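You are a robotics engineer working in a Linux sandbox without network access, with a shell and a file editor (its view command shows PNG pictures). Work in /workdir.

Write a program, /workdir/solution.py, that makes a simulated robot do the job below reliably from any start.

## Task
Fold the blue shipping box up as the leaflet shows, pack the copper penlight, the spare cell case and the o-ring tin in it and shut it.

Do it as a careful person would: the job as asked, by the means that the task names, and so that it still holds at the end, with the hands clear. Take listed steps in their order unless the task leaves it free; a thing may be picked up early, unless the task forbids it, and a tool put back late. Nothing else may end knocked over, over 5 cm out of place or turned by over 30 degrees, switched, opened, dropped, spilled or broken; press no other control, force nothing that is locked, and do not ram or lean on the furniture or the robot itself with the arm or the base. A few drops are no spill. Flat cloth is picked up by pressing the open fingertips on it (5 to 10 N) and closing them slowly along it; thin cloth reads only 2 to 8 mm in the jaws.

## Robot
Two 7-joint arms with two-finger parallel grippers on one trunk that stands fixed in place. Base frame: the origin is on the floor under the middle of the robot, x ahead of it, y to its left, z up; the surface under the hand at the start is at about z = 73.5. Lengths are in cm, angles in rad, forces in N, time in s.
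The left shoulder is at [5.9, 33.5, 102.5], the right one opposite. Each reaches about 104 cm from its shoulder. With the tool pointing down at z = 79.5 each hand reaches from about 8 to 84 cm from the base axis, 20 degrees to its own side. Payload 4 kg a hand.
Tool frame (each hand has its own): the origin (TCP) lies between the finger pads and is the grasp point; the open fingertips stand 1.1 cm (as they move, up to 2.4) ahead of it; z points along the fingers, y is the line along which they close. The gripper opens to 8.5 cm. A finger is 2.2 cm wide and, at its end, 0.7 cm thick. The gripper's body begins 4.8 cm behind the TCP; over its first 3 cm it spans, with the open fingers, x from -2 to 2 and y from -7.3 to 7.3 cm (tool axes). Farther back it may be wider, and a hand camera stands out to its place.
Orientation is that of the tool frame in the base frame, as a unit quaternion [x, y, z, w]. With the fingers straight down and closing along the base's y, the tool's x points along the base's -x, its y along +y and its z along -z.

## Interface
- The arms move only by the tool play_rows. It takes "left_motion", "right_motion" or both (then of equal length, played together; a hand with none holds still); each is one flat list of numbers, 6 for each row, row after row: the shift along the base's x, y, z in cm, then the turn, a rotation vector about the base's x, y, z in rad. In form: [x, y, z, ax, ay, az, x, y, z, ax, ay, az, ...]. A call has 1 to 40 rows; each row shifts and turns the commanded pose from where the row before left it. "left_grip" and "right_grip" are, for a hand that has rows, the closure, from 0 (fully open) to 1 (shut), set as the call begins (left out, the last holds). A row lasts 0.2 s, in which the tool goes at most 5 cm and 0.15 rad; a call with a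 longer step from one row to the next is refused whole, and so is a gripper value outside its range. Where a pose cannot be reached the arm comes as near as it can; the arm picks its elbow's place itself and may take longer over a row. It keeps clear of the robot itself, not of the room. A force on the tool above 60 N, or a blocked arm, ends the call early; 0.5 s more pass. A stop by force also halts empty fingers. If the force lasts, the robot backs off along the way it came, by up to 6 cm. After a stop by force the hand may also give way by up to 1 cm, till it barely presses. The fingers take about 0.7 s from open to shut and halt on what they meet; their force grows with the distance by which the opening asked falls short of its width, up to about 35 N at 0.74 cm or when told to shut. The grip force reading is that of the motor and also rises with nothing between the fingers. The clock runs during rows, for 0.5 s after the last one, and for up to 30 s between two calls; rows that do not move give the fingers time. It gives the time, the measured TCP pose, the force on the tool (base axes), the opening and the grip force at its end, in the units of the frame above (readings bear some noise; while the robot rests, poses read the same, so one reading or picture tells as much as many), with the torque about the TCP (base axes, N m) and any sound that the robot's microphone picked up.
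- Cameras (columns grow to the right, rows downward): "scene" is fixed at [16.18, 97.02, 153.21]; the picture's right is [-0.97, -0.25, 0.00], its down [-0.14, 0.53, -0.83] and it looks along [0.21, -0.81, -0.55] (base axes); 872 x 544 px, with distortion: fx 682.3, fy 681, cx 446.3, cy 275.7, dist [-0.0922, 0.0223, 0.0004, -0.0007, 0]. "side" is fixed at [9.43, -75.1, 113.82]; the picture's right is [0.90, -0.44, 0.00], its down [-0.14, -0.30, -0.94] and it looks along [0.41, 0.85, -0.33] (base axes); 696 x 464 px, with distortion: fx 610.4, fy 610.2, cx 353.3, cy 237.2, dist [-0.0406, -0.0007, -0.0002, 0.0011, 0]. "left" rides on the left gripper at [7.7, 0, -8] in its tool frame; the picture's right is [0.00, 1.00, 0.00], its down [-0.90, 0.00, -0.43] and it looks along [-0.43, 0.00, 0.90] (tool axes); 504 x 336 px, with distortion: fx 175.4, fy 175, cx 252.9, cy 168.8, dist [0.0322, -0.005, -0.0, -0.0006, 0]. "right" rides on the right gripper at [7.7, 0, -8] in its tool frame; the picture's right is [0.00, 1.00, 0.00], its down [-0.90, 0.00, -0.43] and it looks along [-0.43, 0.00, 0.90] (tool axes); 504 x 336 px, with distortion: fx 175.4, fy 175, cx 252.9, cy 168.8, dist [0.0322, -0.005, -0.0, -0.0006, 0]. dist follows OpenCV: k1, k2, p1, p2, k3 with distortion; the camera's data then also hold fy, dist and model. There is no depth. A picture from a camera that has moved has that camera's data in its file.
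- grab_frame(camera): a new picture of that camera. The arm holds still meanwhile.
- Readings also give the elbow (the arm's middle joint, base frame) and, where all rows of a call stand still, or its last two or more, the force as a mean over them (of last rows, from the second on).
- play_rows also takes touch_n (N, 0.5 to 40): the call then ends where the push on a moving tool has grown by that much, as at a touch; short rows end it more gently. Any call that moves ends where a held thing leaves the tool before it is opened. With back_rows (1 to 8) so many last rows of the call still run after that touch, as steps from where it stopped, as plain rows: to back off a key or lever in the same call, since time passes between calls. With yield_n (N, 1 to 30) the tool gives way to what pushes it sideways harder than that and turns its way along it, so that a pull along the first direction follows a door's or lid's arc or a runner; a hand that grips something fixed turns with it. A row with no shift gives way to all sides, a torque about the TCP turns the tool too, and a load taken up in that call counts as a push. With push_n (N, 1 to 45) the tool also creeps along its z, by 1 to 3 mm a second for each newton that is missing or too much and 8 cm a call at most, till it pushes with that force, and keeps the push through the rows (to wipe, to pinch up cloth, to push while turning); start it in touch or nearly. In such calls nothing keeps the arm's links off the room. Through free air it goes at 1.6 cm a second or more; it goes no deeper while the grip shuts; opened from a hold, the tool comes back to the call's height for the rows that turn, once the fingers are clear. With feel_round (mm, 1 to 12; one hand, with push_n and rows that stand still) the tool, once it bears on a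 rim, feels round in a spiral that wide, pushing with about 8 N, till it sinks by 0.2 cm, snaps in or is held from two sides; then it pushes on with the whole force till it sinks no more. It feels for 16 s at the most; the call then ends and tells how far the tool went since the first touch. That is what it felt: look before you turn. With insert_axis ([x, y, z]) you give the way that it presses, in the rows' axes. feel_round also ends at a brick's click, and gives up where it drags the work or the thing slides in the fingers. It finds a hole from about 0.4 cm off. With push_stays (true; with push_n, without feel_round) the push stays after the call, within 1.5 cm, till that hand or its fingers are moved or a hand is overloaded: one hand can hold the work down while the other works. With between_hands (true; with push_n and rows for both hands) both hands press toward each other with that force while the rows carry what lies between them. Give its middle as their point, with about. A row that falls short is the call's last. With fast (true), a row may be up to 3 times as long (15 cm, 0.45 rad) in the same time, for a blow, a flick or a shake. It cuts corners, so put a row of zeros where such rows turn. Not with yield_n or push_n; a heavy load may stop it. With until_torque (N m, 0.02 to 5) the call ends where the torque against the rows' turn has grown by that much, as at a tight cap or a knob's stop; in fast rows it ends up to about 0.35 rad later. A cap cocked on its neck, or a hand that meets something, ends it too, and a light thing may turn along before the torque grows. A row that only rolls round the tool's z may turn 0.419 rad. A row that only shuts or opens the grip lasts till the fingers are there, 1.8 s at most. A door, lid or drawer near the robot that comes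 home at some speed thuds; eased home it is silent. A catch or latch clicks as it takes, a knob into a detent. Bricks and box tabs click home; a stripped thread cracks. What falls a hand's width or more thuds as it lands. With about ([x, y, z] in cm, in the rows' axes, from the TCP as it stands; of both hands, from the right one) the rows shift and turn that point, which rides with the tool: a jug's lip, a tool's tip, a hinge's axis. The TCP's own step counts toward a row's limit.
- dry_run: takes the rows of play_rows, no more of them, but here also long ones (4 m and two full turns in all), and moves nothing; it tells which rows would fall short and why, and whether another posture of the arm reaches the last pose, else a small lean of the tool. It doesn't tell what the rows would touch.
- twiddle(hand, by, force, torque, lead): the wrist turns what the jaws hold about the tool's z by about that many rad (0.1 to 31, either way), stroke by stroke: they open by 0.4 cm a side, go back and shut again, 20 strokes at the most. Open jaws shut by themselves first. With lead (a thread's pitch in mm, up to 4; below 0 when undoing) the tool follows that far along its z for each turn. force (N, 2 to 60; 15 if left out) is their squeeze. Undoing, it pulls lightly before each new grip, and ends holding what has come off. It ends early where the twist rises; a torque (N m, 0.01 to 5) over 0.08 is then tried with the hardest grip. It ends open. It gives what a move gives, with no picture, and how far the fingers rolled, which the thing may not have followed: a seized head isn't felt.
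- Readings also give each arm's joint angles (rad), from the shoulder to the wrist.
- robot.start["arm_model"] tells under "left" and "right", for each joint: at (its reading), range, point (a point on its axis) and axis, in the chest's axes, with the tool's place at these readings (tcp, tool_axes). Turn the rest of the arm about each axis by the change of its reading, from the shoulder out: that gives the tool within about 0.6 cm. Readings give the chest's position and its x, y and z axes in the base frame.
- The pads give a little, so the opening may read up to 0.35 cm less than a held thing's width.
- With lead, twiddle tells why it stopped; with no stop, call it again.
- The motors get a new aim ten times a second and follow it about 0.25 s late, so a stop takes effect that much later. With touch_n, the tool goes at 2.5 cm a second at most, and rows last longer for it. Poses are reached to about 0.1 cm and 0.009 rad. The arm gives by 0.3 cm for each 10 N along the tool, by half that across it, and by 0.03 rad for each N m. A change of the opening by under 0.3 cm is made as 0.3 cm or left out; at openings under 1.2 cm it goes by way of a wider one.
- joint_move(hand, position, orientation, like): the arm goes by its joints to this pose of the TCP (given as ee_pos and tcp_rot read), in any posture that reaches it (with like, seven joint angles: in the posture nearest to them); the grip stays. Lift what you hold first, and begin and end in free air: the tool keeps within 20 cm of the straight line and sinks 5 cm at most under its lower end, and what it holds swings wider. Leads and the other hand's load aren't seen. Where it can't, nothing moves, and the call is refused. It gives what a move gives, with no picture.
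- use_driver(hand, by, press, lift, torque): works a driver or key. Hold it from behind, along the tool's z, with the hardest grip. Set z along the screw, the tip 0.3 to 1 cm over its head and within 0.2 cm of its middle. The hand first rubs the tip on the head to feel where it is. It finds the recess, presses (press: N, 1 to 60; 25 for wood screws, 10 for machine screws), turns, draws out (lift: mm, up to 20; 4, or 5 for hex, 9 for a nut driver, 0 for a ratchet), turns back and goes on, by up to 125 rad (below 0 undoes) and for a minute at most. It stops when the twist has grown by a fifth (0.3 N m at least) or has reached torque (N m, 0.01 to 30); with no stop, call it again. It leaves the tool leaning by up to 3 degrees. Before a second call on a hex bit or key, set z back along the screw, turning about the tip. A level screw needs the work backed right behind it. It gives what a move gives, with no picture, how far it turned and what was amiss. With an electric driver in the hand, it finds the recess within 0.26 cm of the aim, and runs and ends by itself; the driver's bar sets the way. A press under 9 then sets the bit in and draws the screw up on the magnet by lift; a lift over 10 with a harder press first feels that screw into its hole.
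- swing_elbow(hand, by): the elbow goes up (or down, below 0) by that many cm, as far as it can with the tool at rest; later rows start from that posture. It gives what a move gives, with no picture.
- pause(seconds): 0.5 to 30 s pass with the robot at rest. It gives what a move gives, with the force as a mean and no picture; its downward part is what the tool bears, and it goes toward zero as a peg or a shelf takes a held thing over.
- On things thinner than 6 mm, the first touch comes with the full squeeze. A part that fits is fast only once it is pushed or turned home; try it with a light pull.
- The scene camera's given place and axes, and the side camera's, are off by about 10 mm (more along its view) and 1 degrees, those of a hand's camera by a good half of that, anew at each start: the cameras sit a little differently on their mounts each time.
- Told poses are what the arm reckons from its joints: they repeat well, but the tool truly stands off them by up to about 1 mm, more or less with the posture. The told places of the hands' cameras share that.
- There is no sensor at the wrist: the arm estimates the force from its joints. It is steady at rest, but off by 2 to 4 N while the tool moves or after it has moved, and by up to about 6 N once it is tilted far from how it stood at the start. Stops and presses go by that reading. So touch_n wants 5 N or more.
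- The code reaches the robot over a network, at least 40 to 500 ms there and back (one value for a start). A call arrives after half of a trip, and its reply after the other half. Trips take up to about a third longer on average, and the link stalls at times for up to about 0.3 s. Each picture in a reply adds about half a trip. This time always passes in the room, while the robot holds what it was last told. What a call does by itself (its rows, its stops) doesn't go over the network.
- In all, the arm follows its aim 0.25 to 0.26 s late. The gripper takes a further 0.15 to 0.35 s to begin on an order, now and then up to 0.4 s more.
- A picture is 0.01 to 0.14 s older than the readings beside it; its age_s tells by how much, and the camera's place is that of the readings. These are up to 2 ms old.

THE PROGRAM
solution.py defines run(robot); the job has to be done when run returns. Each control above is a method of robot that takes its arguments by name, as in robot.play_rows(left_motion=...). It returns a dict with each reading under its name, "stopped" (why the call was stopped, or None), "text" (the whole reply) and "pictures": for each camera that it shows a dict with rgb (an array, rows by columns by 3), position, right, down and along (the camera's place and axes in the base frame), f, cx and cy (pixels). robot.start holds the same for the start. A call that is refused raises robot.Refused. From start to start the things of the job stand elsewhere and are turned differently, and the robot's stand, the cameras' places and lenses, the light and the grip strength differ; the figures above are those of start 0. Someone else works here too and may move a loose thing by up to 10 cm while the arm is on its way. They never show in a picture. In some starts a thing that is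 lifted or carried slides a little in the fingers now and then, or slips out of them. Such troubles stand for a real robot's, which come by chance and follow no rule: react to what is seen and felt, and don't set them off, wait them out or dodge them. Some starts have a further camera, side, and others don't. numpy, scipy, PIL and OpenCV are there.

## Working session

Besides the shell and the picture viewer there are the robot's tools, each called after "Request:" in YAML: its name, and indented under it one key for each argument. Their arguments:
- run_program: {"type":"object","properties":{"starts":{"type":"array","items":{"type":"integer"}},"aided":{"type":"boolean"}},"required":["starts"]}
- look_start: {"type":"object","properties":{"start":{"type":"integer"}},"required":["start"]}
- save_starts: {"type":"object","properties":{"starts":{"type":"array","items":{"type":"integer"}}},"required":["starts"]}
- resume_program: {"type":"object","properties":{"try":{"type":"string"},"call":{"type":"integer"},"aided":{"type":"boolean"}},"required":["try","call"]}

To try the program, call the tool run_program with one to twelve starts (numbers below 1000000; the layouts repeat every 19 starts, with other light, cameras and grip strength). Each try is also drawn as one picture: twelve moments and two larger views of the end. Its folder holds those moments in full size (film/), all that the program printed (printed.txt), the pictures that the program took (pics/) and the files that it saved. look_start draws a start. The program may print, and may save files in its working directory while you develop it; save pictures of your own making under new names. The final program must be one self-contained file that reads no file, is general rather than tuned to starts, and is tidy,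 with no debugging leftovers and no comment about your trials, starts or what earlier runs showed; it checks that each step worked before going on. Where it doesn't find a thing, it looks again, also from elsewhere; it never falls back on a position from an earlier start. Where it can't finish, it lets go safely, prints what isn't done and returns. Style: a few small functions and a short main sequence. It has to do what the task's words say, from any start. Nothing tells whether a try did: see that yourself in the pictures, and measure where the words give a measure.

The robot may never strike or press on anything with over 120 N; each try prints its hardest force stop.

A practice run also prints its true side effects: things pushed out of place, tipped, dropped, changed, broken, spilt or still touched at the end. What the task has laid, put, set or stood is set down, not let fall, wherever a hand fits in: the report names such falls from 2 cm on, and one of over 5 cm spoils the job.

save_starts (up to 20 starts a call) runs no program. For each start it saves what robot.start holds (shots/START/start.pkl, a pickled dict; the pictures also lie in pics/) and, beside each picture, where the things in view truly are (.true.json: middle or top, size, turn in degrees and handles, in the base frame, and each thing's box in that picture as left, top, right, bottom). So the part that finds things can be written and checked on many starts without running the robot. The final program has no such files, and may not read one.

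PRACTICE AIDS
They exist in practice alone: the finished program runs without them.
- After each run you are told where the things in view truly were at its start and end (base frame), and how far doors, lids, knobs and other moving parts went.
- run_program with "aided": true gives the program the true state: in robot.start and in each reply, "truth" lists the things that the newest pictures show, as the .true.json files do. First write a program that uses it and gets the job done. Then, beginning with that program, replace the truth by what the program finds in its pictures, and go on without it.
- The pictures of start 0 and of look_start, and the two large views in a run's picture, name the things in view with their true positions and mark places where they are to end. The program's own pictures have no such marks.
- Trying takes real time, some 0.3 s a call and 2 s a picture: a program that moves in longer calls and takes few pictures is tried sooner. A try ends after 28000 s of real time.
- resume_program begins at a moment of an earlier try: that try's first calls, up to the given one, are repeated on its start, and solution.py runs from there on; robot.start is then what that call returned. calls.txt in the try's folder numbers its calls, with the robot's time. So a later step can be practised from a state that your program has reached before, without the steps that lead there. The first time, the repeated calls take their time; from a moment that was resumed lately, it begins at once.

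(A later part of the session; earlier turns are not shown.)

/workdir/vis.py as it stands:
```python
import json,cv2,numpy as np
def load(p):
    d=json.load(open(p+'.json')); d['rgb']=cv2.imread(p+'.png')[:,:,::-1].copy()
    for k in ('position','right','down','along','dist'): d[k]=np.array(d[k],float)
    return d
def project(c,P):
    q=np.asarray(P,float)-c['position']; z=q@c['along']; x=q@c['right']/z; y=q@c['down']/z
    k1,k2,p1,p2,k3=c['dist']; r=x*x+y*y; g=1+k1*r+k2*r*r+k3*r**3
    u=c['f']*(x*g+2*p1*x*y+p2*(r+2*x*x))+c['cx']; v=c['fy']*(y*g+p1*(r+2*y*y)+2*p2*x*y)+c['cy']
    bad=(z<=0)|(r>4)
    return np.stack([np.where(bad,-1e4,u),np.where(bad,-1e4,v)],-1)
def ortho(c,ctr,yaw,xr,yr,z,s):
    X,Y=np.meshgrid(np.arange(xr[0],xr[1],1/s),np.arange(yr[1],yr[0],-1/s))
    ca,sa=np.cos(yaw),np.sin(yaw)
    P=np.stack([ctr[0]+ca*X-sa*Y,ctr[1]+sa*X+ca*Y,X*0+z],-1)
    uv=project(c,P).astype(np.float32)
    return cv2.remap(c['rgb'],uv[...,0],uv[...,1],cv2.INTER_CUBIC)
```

Request:
run_program:
  starts: [191,192,193,205,201,197]

```text
start 191: the program ran to its end; ended at 908 s after 362 calls; force stops 0; side effects: none; picture: runs/073_start191/film.png
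truly, at the start (base frame, cm): blue shipping box middle [40.0, 2.0, 73.6], turned -66.0 degrees; copper penlight middle [50.3, 24.7, 74.5], turned -78.0 degrees; blue shipping box inside top [40.1, 2.1, 73.8], turned -66.0 degrees; spare cell case middle [54.3, -20.0, 74.4], turned -41.0 degrees; o-ring tin middle [34.1, -19.3, 74.4], turned 94.0 degrees; burnt board middle [50.5, -31.5, 74.9], turned -90.0 degrees; lamp thumb nut middle [41.5, -45.0, 82.3], turned -90.0 degrees; ribbed parts rest middle [40.0, -31.5, 74.1], turned -90.0 degrees; blue shipping box left lid wing middle [51.2, 18.4, 73.6], turned to 0.0 degrees (shut 90.0, open 0.0); blue shipping box right side middle [44.6, -8.6, 73.6], turned to 0.0 degrees (shut 90.0, open 0.0); blue shipping box right front ear middle [36.6, -12.1, 73.6], turned to -0.0 degrees (shut 90.0, open 0.0); front frame middle [41.5, -50.0, 81.1], turned -90.0 degrees; cover pane middle [41.5, -50.0, 80.4], turned -90.0 degrees; blue shipping box left back ear middle [43.1, 16.0, 73.6], turned to 0.0 degrees (shut 90.0, open 0.0); reflector block middle [41.5, -50.0, 79.2], turned -90.0 degrees; blue shipping box lid middle [55.2, 8.7, 73.6], turned to -0.0 degrees (shut 90.0, open 0.0)
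truly, at the end (base frame, cm): blue shipping box middle [41.3, -5.8, 73.6], turned -2.0 degrees; copper penlight middle [39.7, -1.8, 74.8], turned 86.0 degrees; blue shipping box inside top [41.3, -5.6, 73.8], turned -2.0 degrees; spare cell case middle [37.9, -6.9, 74.7], turned -90.0 degrees; o-ring tin middle [46.3, -6.2, 74.7], turned 33.0 degrees; blue shipping box wall top middle [41.2, -11.7, 78.5], turned to 88.4 degrees (shut 90.0, open 0.0); blue shipping box lid middle [41.3, -5.1, 78.4], turned to 93.4 degrees (shut 90.0, open 0.0); blue shipping box lid flap middle [41.2, -10.8, 76.3], turned to 86.3 degrees (shut 90.0, open 0.0); blue shipping box inner wall middle [41.2, -11.3, 76.1], turned to 90.7 degrees (shut 90.0, open 0.0); blue shipping box front wall middle [41.1, -12.0, 76.1], turned to 89.4 degrees (shut 90.0, open 0.0); blue shipping box right front ear middle [47.4, -11.8, 76.1], turned to 89.6 degrees (shut 90.0, open 0.0); blue shipping box left front ear middle [34.9, -11.5, 76.1], turned to 89.6 degrees (shut 90.0, open 0.0); blue shipping box right lid wing middle [50.0, -5.6, 76.6], turned to 91.7 degrees (shut 90.0, open 0.0); blue shipping box left lid wing middle [32.7, -5.1, 76.6], turned to 90.4 degrees (shut 90.0, open 0.0); blue shipping box right side middle [50.5, -6.1, 76.1], turned to 89.8 degrees (shut 90.0, open 0.0); blue shipping box left side middle [32.2, -5.5, 76.1], turned to 89.8 degrees (shut 90.0, open 0.0)
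truly, parts that move: blue shipping box left lid wing turns from 90 (shut) to 0 (open) degrees: 0 at the start, 0 to 159.6 on the way, 90.4 at the end; blue shipping box right side turns from 90 (shut) to 0 (open) degrees: 0 at the start, 0 to 142.5 on the way, 89.8 at the end; blue shipping box right front ear turns from 90 (shut) to 0 (open) degrees: -0 at the start, -17.8 to 158.1 on the way, 89.6 at the end; blue shipping box left back ear turns from 90 (shut) to 0 (open) degrees: 0 at the start, -18.2 to 157.7 on the way, 86.5 at the end; blue shipping box lid turns from 90 (shut) to 0 (open) degrees: -0 at the start, -0.3 to 93.4 on the way, 93.4 at the end; blue shipping box left side turns from 90 (shut) to 0 (open) degrees: 0 at the start, 0 to 142.6 on the way, 89.8 at the end; blue shipping box back wall turns from 90 (shut) to 0 (open) degrees: -0 at the start, -1 to 90.5 on the way, 87.4 at the end; blue shipping box left front ear turns from 90 (shut) to 0 (open) degrees: -0 at the start, -18.2 to 159.4 on the way, 89.6 at the end
fold a side up: something lies in the way

start 192: the program ran to its end; ended at 811 s after 327 calls; force stops 0; side effects: none; picture: runs/073_start192/film.png
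truly, at the start (base frame, cm): blue shipping box middle [45.0, 3.7, 73.6], turned -72.0 degrees; copper penlight middle [53.7, 27.1, 74.5], turned -29.0 degrees; blue shipping box inside top [45.1, 3.8, 73.8], turned -72.0 degrees; spare cell case middle [52.5, -16.0, 74.4], turned -167.0 degrees; o-ring tin middle [31.8, -19.7, 74.4], turned 166.0 degrees; blue shipping box left back ear middle [49.5, 17.3, 73.6], turned to 0.0 degrees (shut 90.0, open 0.0); blue shipping box left lid wing middle [57.8, 18.9, 73.6], turned to 0.0 degrees (shut 90.0, open 0.0); blue shipping box left side middle [41.4, 14.7, 73.6], turned to 0.0 degrees (shut 90.0, open 0.0); yellow fuse middle [50.5, 39.5, 75.6], turned -90.0 degrees; fuse stand middle [50.5, 39.5, 74.2], turned -90.0 degrees; pack cell middle [37.6, 40.8, 77.1], turned -90.0 degrees; blue shipping box back wall middle [53.1, 6.4, 73.6], turned to -0.0 degrees (shut 90.0, open 0.0); blue shipping box lid middle [60.8, 8.9, 73.6], turned to -0.0 degrees (shut 90.0, open 0.0); blue shipping box right front ear middle [40.2, -10.0, 73.6], turned to -0.0 degrees (shut 90.0, open 0.0); blue shipping box right side middle [48.6, -7.3, 73.6], turned to 0.0 degrees (shut 90.0, open 0.0); blue shipping box left front ear middle [33.1, 12.0, 73.6], turned to -0.0 degrees (shut 90.0, open 0.0)
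truly, at the end (base frame, cm): blue shipping box middle [43.5, -6.3, 73.6], turned 0.0 degrees; copper penlight middle [41.9, -2.4, 74.8], turned 85.0 degrees; blue shipping box inside top [43.5, -6.2, 73.8], turned 0.0 degrees; spare cell case middle [40.4, -7.5, 74.7], turned 90.0 degrees; o-ring tin middle [48.5, -6.6, 74.7], turned 136.0 degrees; blue shipping box wall top middle [43.4, -12.2, 78.5], turned to 88.8 degrees (shut 90.0, open 0.0); blue shipping box lid middle [43.5, -5.6, 78.4], turned to 92.6 degrees (shut 90.0, open 0.0); blue shipping box lid flap middle [43.5, -11.4, 76.5], turned to 87.0 degrees (shut 90.0, open 0.0); blue shipping box inner wall middle [43.4, -11.8, 76.1], turned to 90.4 degrees (shut 90.0, open 0.0); blue shipping box front wall middle [43.4, -12.5, 76.1], turned to 89.4 degrees (shut 90.0, open 0.0); blue shipping box left front ear middle [37.2, -12.1, 76.1], turned to 89.6 degrees (shut 90.0, open 0.0); blue shipping box right front ear middle [49.7, -12.2, 76.1], turned to 89.6 degrees (shut 90.0, open 0.0); blue shipping box left lid wing middle [34.8, -5.8, 76.7], turned to 89.9 degrees (shut 90.0, open 0.0); blue shipping box right lid wing middle [52.2, -6.0, 76.7], turned to 90.7 degrees (shut 90.0, open 0.0); blue shipping box left side middle [34.3, -6.3, 76.1], turned to 90.0 degrees (shut 90.0, open 0.0); blue shipping box right side middle [52.6, -6.4, 76.1], turned to 90.0 degrees (shut 90.0, open 0.0)
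truly, parts that move: blue shipping box left back ear turns from 90 (shut) to 0 (open) degrees: 0 at the start, -17.5 to 159.7 on the way, 90 at the end; blue shipping box left lid wing turns from 90 (shut) to 0 (open) degrees: 0 at the start, 0 to 158.7 on the way, 89.9 at the end; blue shipping box left side turns from 90 (shut) to 0 (open) degrees: 0 at the start, 0 to 142.3 on the way, 90 at the end; blue shipping box back wall turns from 90 (shut) to 0 (open) degrees: -0 at the start, -0.8 to 90.6 on the way, 87.4 at the end; blue shipping box lid turns from 90 (shut) to 0 (open) degrees: -0 at the start, -0.1 to 92.8 on the way, 92.6 at the end; blue shipping box right front ear turns from 90 (shut) to 0 (open) degrees: -0 at the start, -18.7 to 156.9 on the way, 89.6 at the end; blue shipping box right side turns from 90 (shut) to 0 (open) degrees: 0 at the start, 0 to 142.8 on the way, 90 at the end; blue shipping box left front ear turns from 90 (shut) to 0 (open) degrees: -0 at the start, -17.5 to 160.7 on the way, 89.6 at the end

start 193: the program ran to its end; ended at 918 s after 376 calls; force stops 2, the hardest at 62 N; side effects: none; picture: runs/073_start193/film.png
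truly, at the start (base frame, cm): blue shipping box middle [46.7, -9.8, 73.6], turned 77.0 degrees; copper penlight middle [43.6, 12.9, 74.5], turned -69.0 degrees; blue shipping box inside top [46.5, -9.7, 73.8], turned 77.0 degrees; spare cell case middle [52.5, -34.2, 74.4], turned -34.0 degrees; o-ring tin middle [29.0, -25.5, 74.4], turned -114.0 degrees; burnt board middle [50.5, -46.5, 74.9], turned -90.0 degrees; lamp thumb nut middle [41.5, -60.0, 82.3], turned -90.0 degrees; blue shipping box right back ear middle [41.0, 3.4, 73.6], turned to 0.0 degrees (shut 90.0, open 0.0); blue shipping box right lid wing middle [32.6, 4.2, 73.6], turned to 0.0 degrees (shut 90.0, open 0.0); ribbed parts rest middle [40.0, -46.5, 74.1], turned -90.0 degrees; blue shipping box back wall middle [38.3, -7.8, 73.6], turned to -0.0 degrees (shut 90.0, open 0.0); blue shipping box lid middle [30.5, -6.1, 73.6], turned to -0.0 degrees (shut 90.0, open 0.0); blue shipping box right side middle [49.3, 1.5, 73.6], turned to 0.0 degrees (shut 90.0, open 0.0); blue shipping box left front ear middle [52.7, -23.0, 73.6], turned to -0.0 degrees (shut 90.0, open 0.0); blue shipping box lid flap middle [23.1, -4.4, 73.6], turned to 0.0 degrees (shut 90.0, open 0.0); front frame middle [41.5, -65.0, 81.1], turned -90.0 degrees
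truly, at the end (base frame, cm): blue shipping box middle [40.9, -21.9, 73.6], turned -3.0 degrees; copper penlight middle [39.1, -21.8, 74.8], turned -94.0 degrees; blue shipping box inside top [40.9, -21.7, 73.8], turned -3.0 degrees; spare cell case middle [37.1, -24.9, 74.7], turned -93.0 degrees; o-ring tin middle [45.7, -25.0, 74.7], turned -100.0 degrees; blue shipping box lid flap middle [41.1, -18.2, 87.7], turned to 86.2 degrees (shut 90.0, open 0.0); blue shipping box lid middle [41.3, -14.5, 82.8], turned to 56.3 degrees (shut 90.0, open 0.0); blue shipping box right lid wing middle [50.0, -16.8, 82.5], turned to 87.3 degrees (shut 90.0, open 0.0); blue shipping box wall top middle [40.5, -27.7, 78.5], turned to 87.8 degrees (shut 90.0, open 0.0); blue shipping box left lid wing middle [32.4, -15.8, 82.5], turned to 87.0 degrees (shut 90.0, open 0.0); blue shipping box inner wall middle [40.6, -27.3, 76.1], turned to 91.4 degrees (shut 90.0, open 0.0); blue shipping box front wall middle [40.5, -28.0, 76.1], turned to 89.4 degrees (shut 90.0, open 0.0); blue shipping box right front ear middle [46.8, -28.0, 76.1], turned to 89.6 degrees (shut 90.0, open 0.0); blue shipping box left front ear middle [34.3, -27.3, 76.1], turned to 89.6 degrees (shut 90.0, open 0.0); blue shipping box right side middle [50.0, -22.4, 76.1], turned to 89.1 degrees (shut 90.0, open 0.0); blue shipping box left side middle [31.7, -21.3, 76.1], turned to 89.1 degrees (shut 90.0, open 0.0)
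truly, parts that move: blue shipping box right back ear turns from 90 (shut) to 0 (open) degrees: 0 at the start, -18.3 to 158.7 on the way, 87.6 at the end; blue shipping box right lid wing turns from 90 (shut) to 0 (open) degrees: 0 at the start, 0 to 163.1 on the way, 87.3 at the end; blue shipping box back wall turns from 90 (shut) to 0 (open) degrees: -0 at the start, -0.6 to 90.6 on the way, 65 at the end; blue shipping box lid turns from 90 (shut) to 0 (open) degrees: -0 at the start, -22.2 to 92.8 on the way, 56.3 at the end; blue shipping box right side turns from 90 (shut) to 0 (open) degrees: 0 at the start, 0 to 142.6 on the way, 89.1 at the end; blue shipping box left front ear turns from 90 (shut) to 0 (open) degrees: -0 at the start, -18.3 to 159 on the way, 89.6 at the end; blue shipping box lid flap turns from 90 (shut) to 0 (open) degrees: 0 at the start, 0 to 147 on the way, 86.2 at the end; blue shipping box left side turns from 90 (shut) to 0 (open) degrees: 0 at the start, 0 to 142.6 on the way, 89.1 at the end
shut the lid: stopped in row 15 (left hand): the force on the tool passed its limit at 62 N (the readings are from after the stop); the commanded pose is now the measured one
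shut the lid: stopped in row 12 (right hand): the force on the tool passed its limit at 60 N (the readings are from after the stop); the commanded pose is now the measured one
shut the lid: something lies in the way
The box is not packed and shut: could not shut the lid

start 205: the program ran to its end; ended at 774 s after 320 calls; force stops 0; side effects: none; picture: runs/073_start205/film.png
truly, at the start (base frame, cm): blue shipping box middle [48.5, 2.0, 73.6], turned 18.0 degrees; copper penlight middle [65.0, 16.0, 74.5], turned -124.0 degrees; blue shipping box inside top [48.5, 2.2, 73.8], turned 18.0 degrees; spare cell case middle [66.4, -12.3, 74.4], turned -20.0 degrees; o-ring tin middle [67.8, 3.2, 74.4], turned 121.0 degrees; yellow fuse middle [55.5, 34.5, 75.6], turned -90.0 degrees; blue shipping box right lid wing middle [53.2, 21.3, 73.6], turned to 0.0 degrees (shut 90.0, open 0.0); fuse stand middle [55.5, 34.5, 74.2], turned -90.0 degrees; pack cell middle [42.6, 35.8, 77.1], turned -90.0 degrees; blue shipping box right back ear middle [56.8, 13.7, 73.6], turned to 0.0 degrees (shut 90.0, open 0.0); spacer sleeve middle [51.0, 41.5, 75.8], turned -90.0 degrees; pack cell middle [42.6, 40.0, 77.1], turned -90.0 degrees; brass thumb nut middle [59.5, 43.0, 74.2], turned -90.0 degrees; blue shipping box lid flap middle [41.0, 25.0, 73.6], turned to 0.0 degrees (shut 90.0, open 0.0); blue shipping box lid middle [43.3, 17.8, 73.6], turned to -0.0 degrees (shut 90.0, open 0.0); pack cell middle [38.4, 35.8, 77.1], turned -90.0 degrees
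truly, at the end (base frame, cm): blue shipping box middle [45.6, -11.2, 73.6], turned 0.0 degrees; copper penlight middle [44.0, -7.4, 74.8], turned -95.0 degrees; blue shipping box inside top [45.6, -11.0, 73.8], turned 0.0 degrees; spare cell case middle [42.4, -12.5, 74.7], turned -90.0 degrees; o-ring tin middle [50.8, -11.3, 74.7], turned -33.0 degrees; blue shipping box wall top middle [45.6, -17.0, 78.5], turned to 89.0 degrees (shut 90.0, open 0.0); blue shipping box lid middle [45.6, -10.4, 78.4], turned to 93.5 degrees (shut 90.0, open 0.0); blue shipping box lid flap middle [45.6, -16.2, 76.3], turned to 86.2 degrees (shut 90.0, open 0.0); blue shipping box inner wall middle [45.6, -16.6, 76.1], turned to 90.2 degrees (shut 90.0, open 0.0); blue shipping box front wall middle [45.6, -17.3, 76.1], turned to 89.4 degrees (shut 90.0, open 0.0); blue shipping box left front ear middle [39.4, -17.0, 76.0], turned to 89.6 degrees (shut 90.0, open 0.0); blue shipping box right front ear middle [51.9, -17.0, 76.1], turned to 89.6 degrees (shut 90.0, open 0.0); blue shipping box left lid wing middle [36.9, -10.7, 76.6], turned to 89.8 degrees (shut 90.0, open 0.0); blue shipping box right lid wing middle [54.3, -10.6, 76.6], turned to 89.5 degrees (shut 90.0, open 0.0); blue shipping box left side middle [36.5, -11.2, 76.1], turned to 90.2 degrees (shut 90.0, open 0.0); blue shipping box right side middle [54.8, -11.1, 76.1], turned to 89.6 degrees (shut 90.0, open 0.0)
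truly, parts that move: blue shipping box right lid wing turns from 90 (shut) to 0 (open) degrees: 0 at the start, 0 to 158.9 on the way, 89.5 at the end; blue shipping box right back ear turns from 90 (shut) to 0 (open) degrees: 0 at the start, -8.8 to 159.2 on the way, 90 at the end; blue shipping box lid flap turns from 90 (shut) to 0 (open) degrees: 0 at the start, 0 to 141.6 on the way, 86.2 at the end; blue shipping box lid turns from 90 (shut) to 0 (open) degrees: -0 at the start, -0 to 93.5 on the way, 93.5 at the end; blue shipping box inner wall turns from 90 (shut) to 0 (open) degrees: -0 at the start, -0 to 137.1 on the way, 90.2 at the end; blue shipping box left lid wing turns from 90 (shut) to 0 (open) degrees: 0 at the start, 0 to 159.3 on the way, 89.8 at the end; blue shipping box back wall turns from 90 (shut) to 0 (open) degrees: -0 at the start, -0.8 to 90.5 on the way, 87.4 at the end; blue shipping box wall top turns from 90 (shut) to 0 (open) degrees: -0 at the start, -0 to 90.9 on the way, 89 at the end

start 201: the program ran to its end; ended at 374 s after 132 calls; force stops 0; side effects: none; picture: runs/073_start201/film.png
truly, at the start (base frame, cm): blue shipping box middle [46.7, -9.4, 73.6], turned 75.0 degrees; copper penlight middle [42.5, 16.3, 74.5], turned 45.0 degrees; blue shipping box inside top [46.5, -9.4, 73.8], turned 75.0 degrees; spare cell case middle [29.9, -27.8, 74.4], turned 31.0 degrees; o-ring tin middle [44.6, -31.6, 74.4], turned -63.0 degrees; lamp thumb nut middle [46.5, -55.0, 82.3], turned -90.0 degrees; burnt board middle [55.5, -41.5, 74.9], turned -90.0 degrees; ribbed parts rest middle [45.0, -41.5, 74.1], turned -90.0 degrees; blue shipping box right side middle [49.8, 1.7, 73.6],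 turned to 0.0 degrees (shut 90.0, open 0.0); blue shipping box right front ear middle [58.2, -0.6, 73.6], turned to -0.0 degrees (shut 90.0, open 0.0); blue shipping box left front ear middle [52.1, -22.9, 73.6], turned to -0.0 degrees (shut 90.0, open 0.0); blue shipping box right back ear middle [41.5, 4.0, 73.6], turned to 0.0 degrees (shut 90.0, open 0.0); blue shipping box left side middle [43.7, -20.6, 73.6], turned to 0.0 degrees (shut 90.0, open 0.0); front frame middle [46.5, -60.0, 81.1], turned -90.0 degrees; cover pane middle [46.5, -60.0, 80.4], turned -90.0 degrees; reflector block middle [46.5, -60.0, 79.2], turned -90.0 degrees
truly, at the end (base frame, cm): blue shipping box middle [44.0, -10.7, 73.7], turned 0.0 degrees; copper penlight middle [61.0, 16.6, 74.5], turned 45.0 degrees; blue shipping box inside top [44.0, -10.5, 73.8], turned 0.0 degrees; spare cell case middle [29.9, -27.8, 74.4], turned 31.0 degrees; o-ring tin middle [60.5, -29.8, 74.4], turned -109.0 degrees; blue shipping box left front ear middle [37.3, -16.7, 76.5], turned to 87.7 degrees (shut 90.0, open 0.0); blue shipping box right front ear middle [50.7, -16.6, 76.5], turned to 87.4 degrees (shut 90.0, open 0.0); blue shipping box wall top middle [44.0, -22.0, 73.7], turned to 0.0 degrees (shut 90.0, open 0.0); blue shipping box front wall middle [44.0, -19.3, 73.7], turned to 0.1 degrees (shut 90.0, open 0.0); blue shipping box lid middle [44.0, 5.9, 73.7], turned to 0.1 degrees (shut 90.0, open 0.0); blue shipping box inner wall middle [44.0, -24.7, 73.7], turned to -0.0 degrees (shut 90.0, open 0.0); blue shipping box lid flap middle [44.0, 13.5, 73.7], turned to -0.0 degrees (shut 90.0, open 0.0); blue shipping box left side middle [34.4, -10.7, 76.0], turned to 80.3 degrees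 (shut 90.0, open 0.0); blue shipping box right side middle [53.6, -10.7, 76.0], turned to 79.9 degrees (shut 90.0, open 0.0); blue shipping box right lid wing middle [54.4, 6.2, 73.7], turned to 0.0 degrees (shut 90.0, open 0.0); blue shipping box left lid wing middle [33.5, 6.2, 73.7], turned to 0.1 degrees (shut 90.0, open 0.0)
truly, parts that move: blue shipping box right side turns from 90 (shut) to 0 (open) degrees: 0 at the start, 0 to 142.2 on the way, 79.9 at the end; blue shipping box right front ear turns from 90 (shut) to 0 (open) degrees: -0 at the start, -17.1 to 158.3 on the way, 87.4 at the end; blue shipping box left front ear turns from 90 (shut) to 0 (open) degrees: -0 at the start, -17.9 to 159.4 on the way, 87.7 at the end; blue shipping box right back ear turns from 90 (shut) to 0 (open) degrees: 0 at the start, -17.1 to 0.1 on the way, -5.2 at the end; blue shipping box left side turns from 90 (shut) to 0 (open) degrees: 0 at the start, 0 to 142.5 on the way, 80.3 at the end; blue shipping box right lid wing turns from 90 (shut) to 0 (open) degrees: 0 at the start, 0 to 0 on the way, 0 at the end; blue shipping box left back ear turns from 90 (shut) to 0 (open) degrees: 0 at the start, -17.8 to 0.1 on the way, -6 at the end; blue shipping box back wall turns from 90 (shut) to 0 (open) degrees: -0 at the start, -0.1 to 0.1 on the way, -0 at the end
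fold an ear in: something lies in the way
fold an ear in: something lies in the way
fold an ear in: something lies in the way
fold an ear in: something lies in the way
The box is not packed and shut: could not fold an ear in

start 197: the program ran to its end; ended at 788 s after 340 calls; force stops 0; side effects: none; picture: runs/073_start197/film.png
truly, at the start (base frame, cm): blue shipping box middle [44.4, -1.7, 73.6], turned -91.0 degrees; copper penlight middle [54.6, 16.9, 74.5], turned 6.0 degrees; blue shipping box inside top [44.5, -1.7, 73.8], turned -91.0 degrees; spare cell case middle [58.6, -24.8, 74.4], turned -50.0 degrees; o-ring tin middle [32.0, -28.5, 74.4], turned -46.0 degrees; blue shipping box left back ear middle [53.1, 9.7, 73.6], turned to 0.0 degrees (shut 90.0, open 0.0); blue shipping box left lid wing middle [61.5, 8.4, 73.6], turned to 0.0 degrees (shut 90.0, open 0.0); blue shipping box left side middle [44.6, 9.9, 73.6], turned to 0.0 degrees (shut 90.0, open 0.0); blue shipping box back wall middle [52.9, -1.9, 73.6], turned to -0.0 degrees (shut 90.0, open 0.0); blue shipping box lid middle [61.0, -2.0, 73.6], turned to -0.0 degrees (shut 90.0, open 0.0); ribbed parts rest middle [45.0, -41.5, 74.1], turned -90.0 degrees; burnt board middle [55.5, -41.5, 74.9], turned -90.0 degrees; blue shipping box left front ear middle [35.9, 10.0, 73.6], turned to -0.0 degrees (shut 90.0, open 0.0); blue shipping box lid flap middle [68.6, -2.2, 73.6], turned to 0.0 degrees (shut 90.0, open 0.0); blue shipping box right side middle [44.1, -13.3, 73.6], turned to 0.0 degrees (shut 90.0, open 0.0); lamp thumb nut middle [46.5, -55.0, 82.3], turned -90.0 degrees
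truly, at the end (base frame, cm): blue shipping box middle [43.2, 4.3, 73.6], turned -180.0 degrees; copper penlight middle [41.2, 0.5, 74.8], turned 94.0 degrees; blue shipping box inside top [43.2, 4.1, 73.8], turned -180.0 degrees; spare cell case middle [40.0, 5.4, 74.7], turned -91.0 degrees; o-ring tin middle [48.3, 4.4, 74.7], turned -92.0 degrees; blue shipping box wall top middle [43.2, 10.1, 78.5], turned to 88.9 degrees (shut 90.0, open 0.0); blue shipping box lid middle [43.2, 3.6, 78.3], turned to 93.8 degrees (shut 90.0, open 0.0); blue shipping box lid flap middle [43.2, 9.3, 76.2], turned to 85.9 degrees (shut 90.0, open 0.0); blue shipping box inner wall middle [43.2, 9.8, 76.1], turned to 90.2 degrees (shut 90.0, open 0.0); blue shipping box front wall middle [43.2, 10.5, 76.1], turned to 89.4 degrees (shut 90.0, open 0.0); blue shipping box right front ear middle [36.9, 10.1, 76.0], turned to 89.6 degrees (shut 90.0, open 0.0); blue shipping box left front ear middle [49.4, 10.1, 76.0], turned to 89.6 degrees (shut 90.0, open 0.0); blue shipping box right lid wing middle [34.5, 3.8, 76.6], turned to 89.8 degrees (shut 90.0, open 0.0); blue shipping box left lid wing middle [51.9, 3.8, 76.6], turned to 90.6 degrees (shut 90.0, open 0.0); blue shipping box right side middle [34.0, 4.3, 76.1], turned to 90.1 degrees (shut 90.0, open 0.0); blue shipping box left side middle [52.3, 4.3, 76.1], turned to 90.2 degrees (shut 90.0, open 0.0)
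truly, parts that move: blue shipping box left back ear turns from 90 (shut) to 0 (open) degrees: 0 at the start, -22.9 to 160.1 on the way, 87.4 at the end; blue shipping box left lid wing turns from 90 (shut) to 0 (open) degrees: 0 at the start, 0 to 160.6 on the way, 90.6 at the end; blue shipping box left side turns from 90 (shut) to 0 (open) degrees: 0 at the start, 0 to 144.3 on the way, 90.2 at the end; blue shipping box back wall turns from 90 (shut) to 0 (open) degrees: -0 at the start, -0.8 to 90.6 on the way, 87.4 at the end; blue shipping box lid turns from 90 (shut) to 0 (open) degrees: -0 at the start, -0 to 93.8 on the way, 93.8 at the end; blue shipping box left front ear turns from 90 (shut) to 0 (open) degrees: -0 at the start, -22.9 to 159.2 on the way, 89.6 at the end; blue shipping box lid flap turns from 90 (shut) to 0 (open) degrees: 0 at the start, 0 to 141.1 on the way, 85.9 at the end; blue shipping box right side turns from 90 (shut) to 0 (open) degrees: 0 at the start, 0 to 142.7 on the way, 90.1 at the end
```

```bash
cd /workdir; tail -90 runs/073_start193/calls.txt | awk '{printf "%s:%s:%s ", $1,$2,substr($4,1,4)}'; echo; ls runs/073_start193/pics/*.png | tail -26 | xargs -n1 basename | tr '\n' ' '; ls runs/073_start193/film
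```

```text
287:694.6:play 288:696.1:play 289:696.2:grab 290:698.8:play 291:700.9:join 292:702.1:play 293:702.2:grab 294:702.5:grab 295:706.3:play 296:709.8:play 297:711.4:play 298:711.6:grab 299:712.9:play 300:715.4:play 301:716.6:play 302:718.8:play 303:719.6:play 304:722.5:play 305:722.6:grab 306:725.7:play 307:727.0:play 308:728.6:play 309:730.1:play 310:730.2:grab 311:733.6:play 312:734.9:play 313:735.0:grab 314:735.3:grab 315:741.7:join 316:747.2:join 317:750.1:play 318:750.2:grab 319:751.8:play 320:753.2:play 321:754.3:play 322:760.1:play 323:763.4:play 324:764.4:play 325:765.3:play 326:766.5:play 327:768.2:play 328:776.8:play 329:785.5:play 330:786.5:play 331:790.8:play 332:794.1:play 333:799.0:join 334:804.6:join 335:805.9:play 336:806.0:grab 337:806.3:grab 338:814.5:join 339:820.0:join 340:821.9:play 341:822.1:grab 342:823.6:play 343:825.0:play 344:826.3:play 345:829.8:play 346:832.6:play 347:837.6:join 348:843.1:join 349:844.4:play 350:844.5:grab 351:844.8:grab 352:853.2:join 353:858.8:join 354:860.6:play 355:860.8:grab 356:862.3:play 357:863.8:play 358:865.0:play 359:868.0:play 360:870.8:play 361:875.8:join 362:881.3:join 363:882.5:play 364:882.7:grab 365:883.0:grab 366:891.4:join 367:897.1:join 368:899.0:play 369:899.1:grab 370:901.6:play 371:906.8:join 372:912.5:join 373:913.8:play 374:913.9:grab 375:914.2:grab 376:918.0:play 
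307_left.png 313_left.png 316_left.png 317_right.png 321_right.png 329_right.png 335_right.png 339_left.png 340_right.png 344_left.png 351_left.png 357_left.png 360_left.png 361_right.png 365_left.png 384_left.png 385_right.png 390_left.png 399_left.png 400_right.png 405_left.png 414_left.png 415_right.png 419_left.png 425_left.png 426_right.png 00_0s.png
01_49s.png
02_75s.png
03_112s.png
04_147s.png
05_217s.png
06_283s.png
07_405s.png
08_500s.png
09_692s.png
10_815s.png
11_918s.png
```

View /workdir/runs/073_start193/film.png

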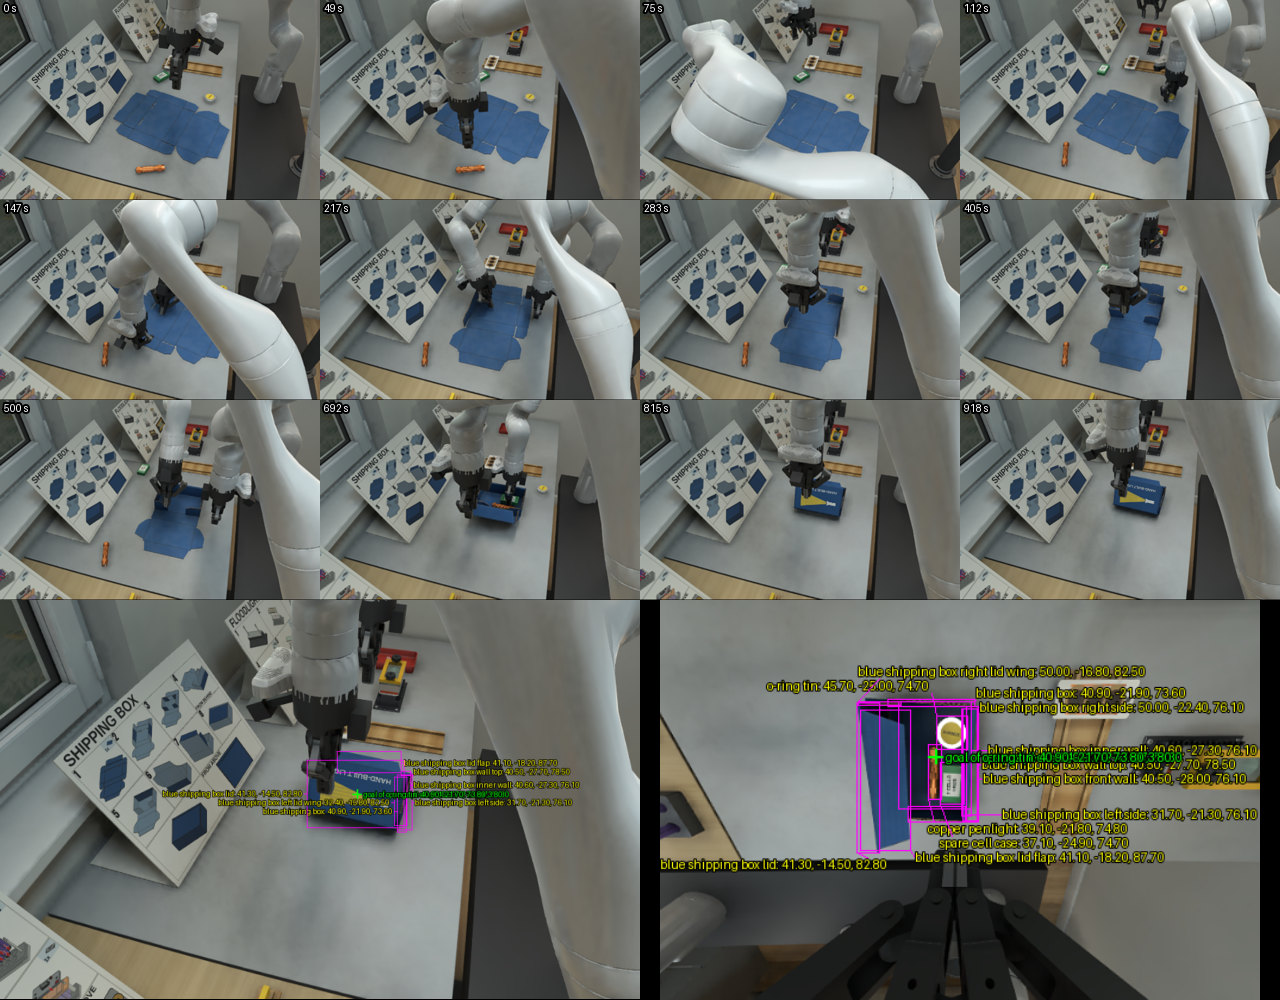

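View /workdir/runs/073_start201/film.png

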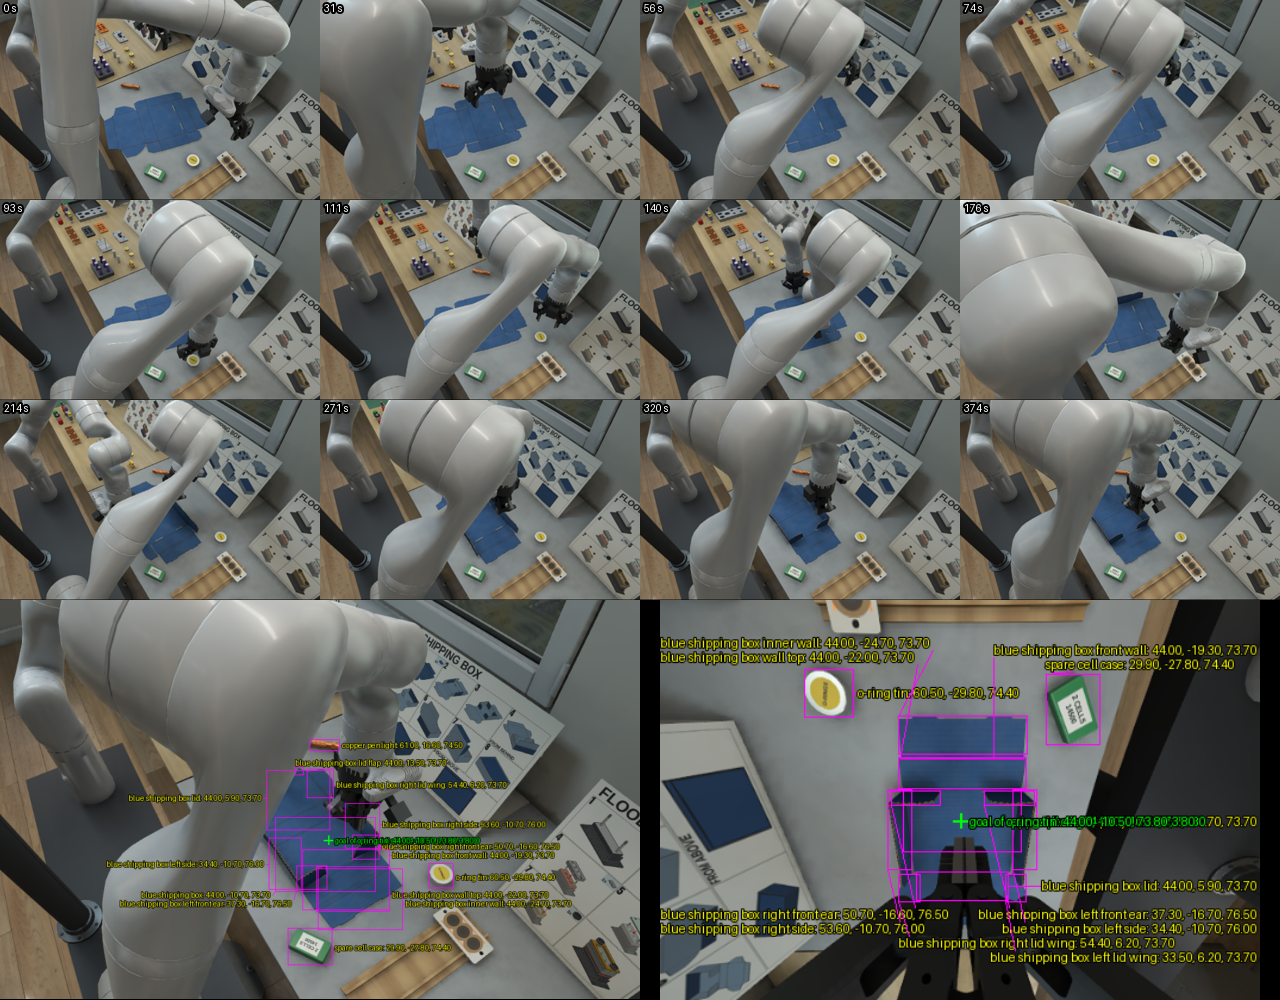

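```bash
cd /workdir && python3 - <<'E'
from PIL import Image, ImageDraw
d='runs/073_start193/pics/'
fs=['360_left','361_right','365_left','384_left','385_right','390_left','399_left','400_right','415_right']
W=Image.new('RGB',(1500,1200))
for i,f in enumerate(fs):
    im=Image.open(d+f+'.png').crop((92,20,412,276)).resize((500,400),Image.LANCZOS)
    ImageDraw.Draw(im).text((5,5),f,fill='yellow')
    W.paste(im,((i%3)*500,(i//3)*400))
W.save('v1.png')
E
```

```text
(no output)
```

View /workdir/v1.png

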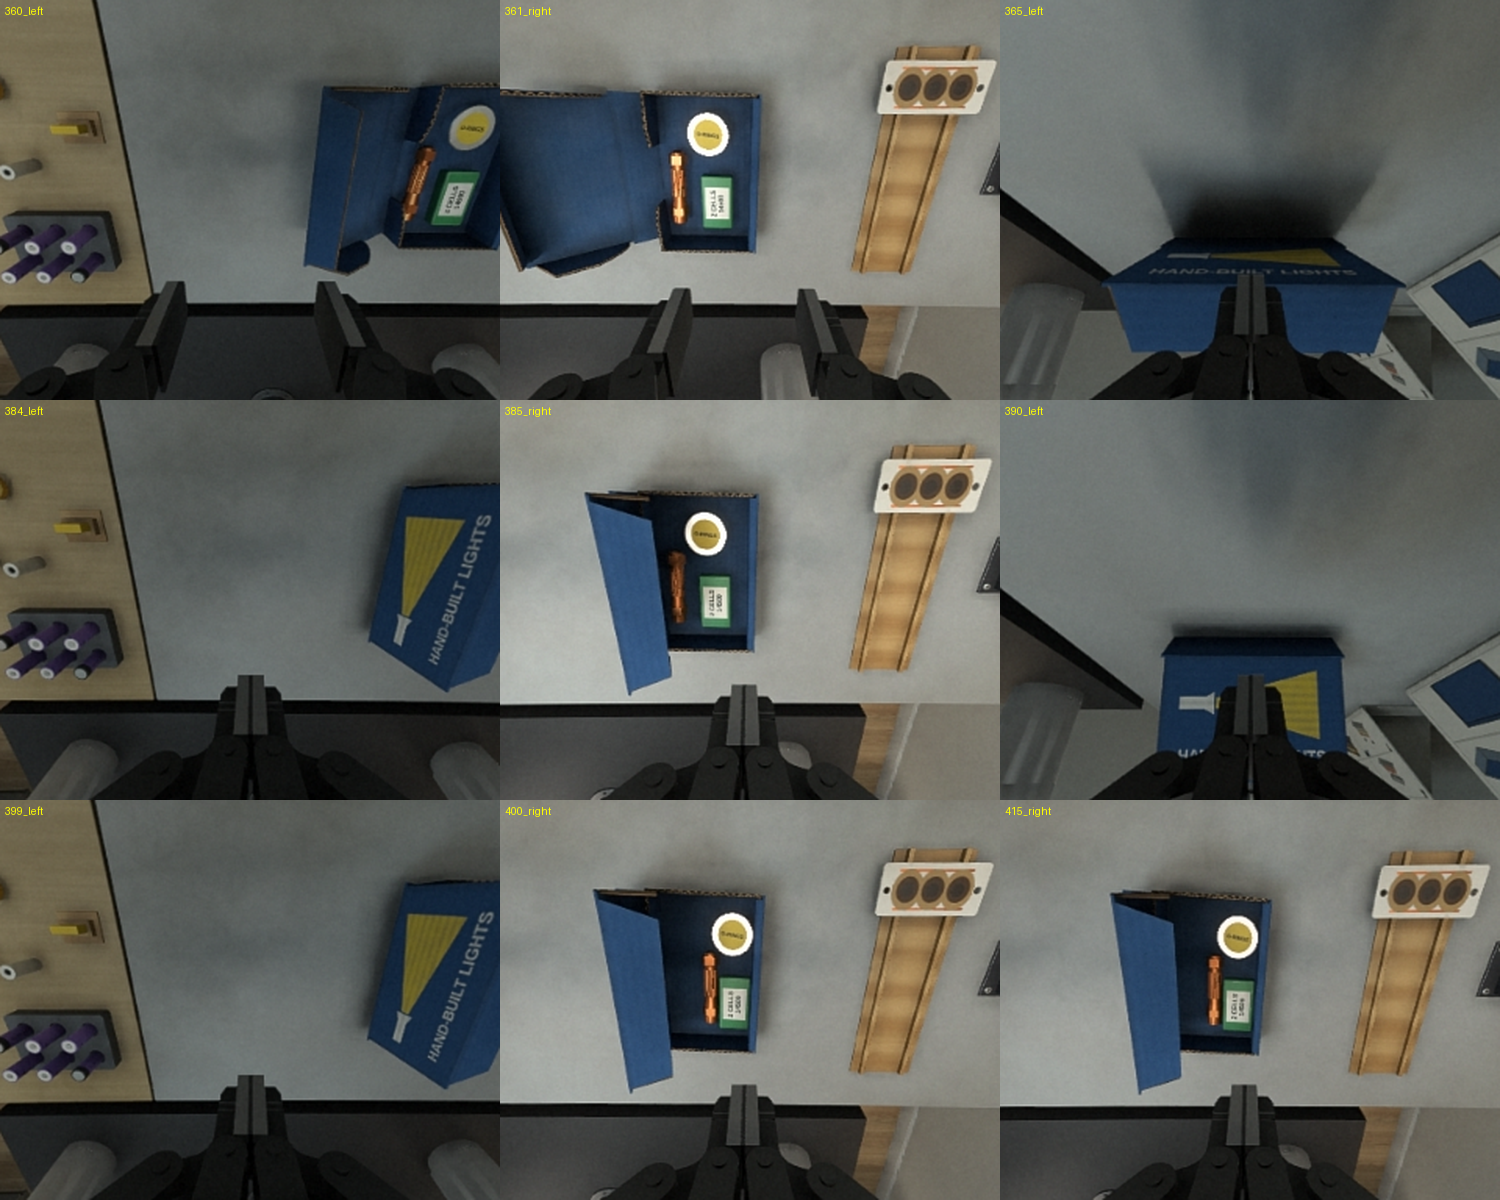

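```bash
cd /workdir && cat dev.py | head -40; for d in runs/05[89]_* runs/06[0-4]_*; do [ -f $d/log.txt ] && grep -q "step 16" $d/log.txt && echo "$(basename $d): flap $(sed -n '/== step 11/,/== step 12/p' $d/log.txt | grep -oE 'FLAP=[0-9]+|FLAP [0-9]+/[0-9]+' | tr '\n' ' ') wings $(sed -n '/== step 9/,/== step 11/p' $d/log.txt | grep -oE '[nf]W [0-9]+/[0-9]+' | tr '\n' ' ') end $(tail -2 $d/log.txt | grep -oE '(BW|LID) [0-9]+/[0-9]+' | tr '\n' ' ')"; done; sed -n '/== step 16/,$p' runs/064_start56/log.txt | cut -c1-170
```

```text
import sys,glob,json,time,os
src=''.join(open(f).read() for f in sorted(glob.glob('/workdir/src/[a-y]_*.py')))
exec(compile(src,'core','exec'))
from vis import load
np.set_printoptions(precision=2,suppress=True,linewidth=200)
def truth0(s):
    T={}
    for f in glob.glob(f'/workdir/shots/{s%19}/pics/*.true.json'):
        for t in json.load(open(f))['things']: T[t['name']]=t
    return T
def overlay(v,bodies,sc=2):
    im=cv2.resize(v.data['rgb'],None,fx=sc,fy=sc,interpolation=cv2.INTER_CUBIC)
    k=cv2.resize(v.known.astype(np.uint8),None,fx=sc,fy=sc)==0
    im[k]=im[k]*.7+np.array([50,0,0])
    d=cv2.resize(v.distance,im.shape[1::-1])<0
    cs,_=cv2.findContours(d.astype(np.uint8),cv2.RETR_LIST,cv2.CHAIN_APPROX_NONE); cv2.drawContours(im,cs,-1,(255,255,0),1)
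    c=v.outline(bodies); P=np.vstack(bodies)
    for p,m in zip(v.project(P[c]),v.misses(P[c])):
        cv2.circle(im,tuple((((p+.5)*sc-.5)*8).astype(int).tolist()),12,(0,255,0) if abs(m)<1.5 else (255,0,0),-1,cv2.LINE_AA,3)
    return im
def show(ims,cols=2):
    ims=list(ims)
    while len(ims)%cols: ims.append(ims[0]*0)
    cv2.imwrite('/tmp/m.png',np.vstack([np.hstack(ims[i:i+cols]) for i in range(0,len(ims),cols)])[:,:,::-1])
def fingers(pic,w):
    C=np.array([pic[k] for k in ('right','down','along')]).T
    Rt=C@np.array([[0,1,0],[-.903,0,-.43],[-.43,0,.903]]); place=pic['position']-Rt@[7.7,0,-8]; half=w/2
    return [place+np.array([(x, side * (half + y), tip(2 * half) + z) for x in (-1.6, 1.6) for y in (-0.5, 1.6) for z in (0.4, -4)])@Rt.T for side in (1,-1)]
def sub(f,a,b):
    f='/workdir/src/'+[x for x in os.listdir('/workdir/src') if x.startswith(f+'_')][0]; s=open(f).read(); assert s.count(a)==1,(f,a,s.count(a)); open(f,'w').write(s.replace(a,b))
import pickle
def run_shots(run):
    """list of (shot, picture) of a run"""
    d=f'/workdir/runs/{run}'; S=pickle.load(open(d+'/shots.pkl','rb')); F=sorted(glob.glob(d+'/pics/*.png'))
    F=[f for f in F if not os.path.basename(f).startswith('000_')][-len(S):]
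    return [(s,load(f[:-4])) for s,f in zip(S,F)]
def view_of(s,p):
    return View(p,s['mounts'][s['cam']].copy(),fingers(p,float(s['widths'][s['cam']=='right'])))
def true_state(s):
    m=s['mirror']; T=s['truth']; N={'front wall':'front','wall top':'top','inner wall':'inner','back wall':'back','lid':'lid','lid flap':'flap'}
058_start44: flap FLAP=52 FLAP=140 FLAP=78 FLAP 78/78  wings nW 91/89 fW 91/90  end BW 85/88 LID 95/96 
058_start46: flap FLAP=57 FLAP=140 FLAP=78 FLAP 72/78  wings nW 94/89 fW 94/91  end BW 86/88 LID 94/94 
059_start38: flap FLAP=54 FLAP=139 FLAP=78 FLAP 78/78  wings nW 92/89 fW 91/89  end BW 84/88 LID 88/94 
059_start39: flap FLAP=56 FLAP=143 FLAP=80 FLAP 83/80  wings nW 95/90 fW 94/91  end BW 85/87 LID 88/93 
059_start60: flap FLAP=52 FLAP=142 FLAP=80 FLAP 72/80  wings nW 97/91 fW 93/90  end BW 84/88 LID 89/94 
060_start40: flap FLAP=62 FLAP=140 FLAP=79 FLAP 72/79  wings nW 93/90 fW 94/91  end BW 85/88 LID 94/94 
060_start42: flap FLAP=53 FLAP=142 FLAP=80 FLAP 72/80  wings nW 93/89 fW 93/91  end BW 85/87 LID 87/94 
060_start43: flap FLAP=61 FLAP=142 FLAP=79 FLAP 72/79  wings nW 94/90 fW 96/91  end BW 85/88 LID 93/94 
060_start68: flap FLAP=55 FLAP=142 FLAP=79 FLAP 72/79  wings nW 93/90 fW 91/89  end BW 84/88 LID 95/94 
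061_start47: flap FLAP=53 FLAP=141 FLAP=79 FLAP 78/79  wings nW 92/89 fW 95/90  end BW 86/87 LID 93/94 
061_start48: flap FLAP=57 FLAP=141 FLAP=79 FLAP 72/79  wings nW 93/90 fW 92/90  end BW 86/88 LID 93/94 
061_start50: flap FLAP=52 FLAP=140 FLAP=78 FLAP 72/78  wings nW 95/91 fW 93/90  end BW 85/88 LID 94/95 
061_start51: flap FLAP=54 FLAP=142 FLAP=80 FLAP 86/80  wings nW 94/89 fW 93/91  end BW 85/87 LID 87/93 
061_start52: flap FLAP=54 FLAP=143 FLAP=80 FLAP 72/80  wings nW 96/89 fW 94/91  end BW 84/87 LID 87/93 
061_start53: flap FLAP=51 FLAP=139 FLAP=78 FLAP 78/78  wings nW 94/90 fW 94/91  end BW 85/88 LID 87/94 
064_start45: flap FLAP=54 FLAP=141 FLAP=79 FLAP 72/79  wings nW 95/90 fW 92/90  end 
064_start54: flap FLAP=52 FLAP=140 FLAP=79 FLAP 78/79  wings nW 94/90 fW 93/90  end 
064_start55: flap FLAP=64 FLAP=142 FLAP=79 FLAP 72/79  wings nW 94/90 fW 94/91  end 
064_start56: flap FLAP=55 FLAP=144 FLAP=81 FLAP 78/81  wings nW 95/90 fW 92/90  end 
== step 16 call 282 shut the lid
[283] 681s begin b:24.98,0.29,26.01 F -0,0,-0 w3.2 e7 | 
[284] 687s begin f:-5.00,-0.02,26.03 F 2,1,-0 w5.8 e9 | 
[285] 690s begin b:20.92,0.09,12.09 F 0,1,1 w0.0 e24 f:-5.71,-0.05,11.96 F 0,-0,1 w0.0 e20 | 
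[286] 0s observe look l | 
[287] 692s begin b:20.96,0.03,11.05 F 0,0,1 w0.0 e24 f:-5.69,0.04,6.32 F -0,0,0 w0.0 e22 | 
[288] 693s begin f:-5.48,-0.14,5.21 F -4,1,25 w0.0 e22 | 
[289] 694s shut b:18.70,0.04,7.55 F 1,2,1 w0.0 e25 (oth -4,1,25) | 
[290] 700s shut b:-2.22,0.01,9.42 F 1,1,2 w0.0 e11 (oth -4,1,25) | BW=90 LID=63 fEb=90
[291] 703s shut f:-4.32,-0.03,6.35 F -1,1,1 w0.0 e25 | FLAP=110
[292] 704s shut b:-2.71,-0.05,8.45 F 2,2,2 w0.0 e11 | LID=69 FLAP=112
[293] 705s shut f:-4.78,-0.08,6.21 F -1,-1,1 w0.0 e25 | FLAP=102
[294] 706s shut b:-3.12,-0.09,7.30 F 4,2,4 w0.0 e11 | LID=78
[295] 708s shut f:-8.93,-0.01,6.26 F 1,2,1 w0.0 e26 | FLAP=98
[296] 716s shut b:-3.67,-0.10,5.32 F 5,5,20 w0.0 e12 | LID=93 FLAP=87
[297] 725s shut b:-3.71,-0.14,5.32 F 4,4,19 w0.0 e12 | 
[298] 726s shut b:-3.71,-0.14,5.32 F 4,4,19 w0.0 e12 | 
[299] 730s shut b:-3.69,-0.06,6.59 F 1,1,0 w0.0 e12 | BW=87
[300] 733s stand_back b:24.90,0.13,20.05 F 0,-0,-0 w0.0 e3 f:-5.13,-0.27,20.11 F 1,1,2 w0.0 e10 | 
[301] 738s inspect b:24.85,0.21,20.01 F -1,1,-0 w0.0 e7 | 
[302] 744s inspect f:-5.18,-0.30,20.07 F 2,1,0 w0.0 e10 | 
[303] 745s inspect b:24.80,0.12,26.03 F -0,0,0 w0.0 e6 f:-5.09,-0.19,26.02 F 1,-1,-1 w0.0 e9 | 
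[304] 0s observe look l | 
[305] 0s observe look r | 
   fit 43.62,-6.89,88.91 94,91,84,84,85,90,95,92,78,84,93 met 0.97
   err 0.19,0.23 0.1 FLAP 78/87 BW 84/87 LID 93/92
LATER [87.5, 87.3, 92.5]
[306] 781s run | box 0.2,0.2 0
[307] 0s run look l | 
[308] 0s run look r | 
LATER [87.5, 87.3, 92.5]
[309] 812s run | 
[310] 0s run look l | 
[311] 0s run look r | 
LATER [87.5, 87.3, 92.5]
[312] 842s run | 
[313] 0s run look l | 
[314] 0s run look r | 
LATER [87.5, 87.3, 92.5]
[315] 873s run | 
[316] 0s run look l | 
[317] 0s run look r | 
```

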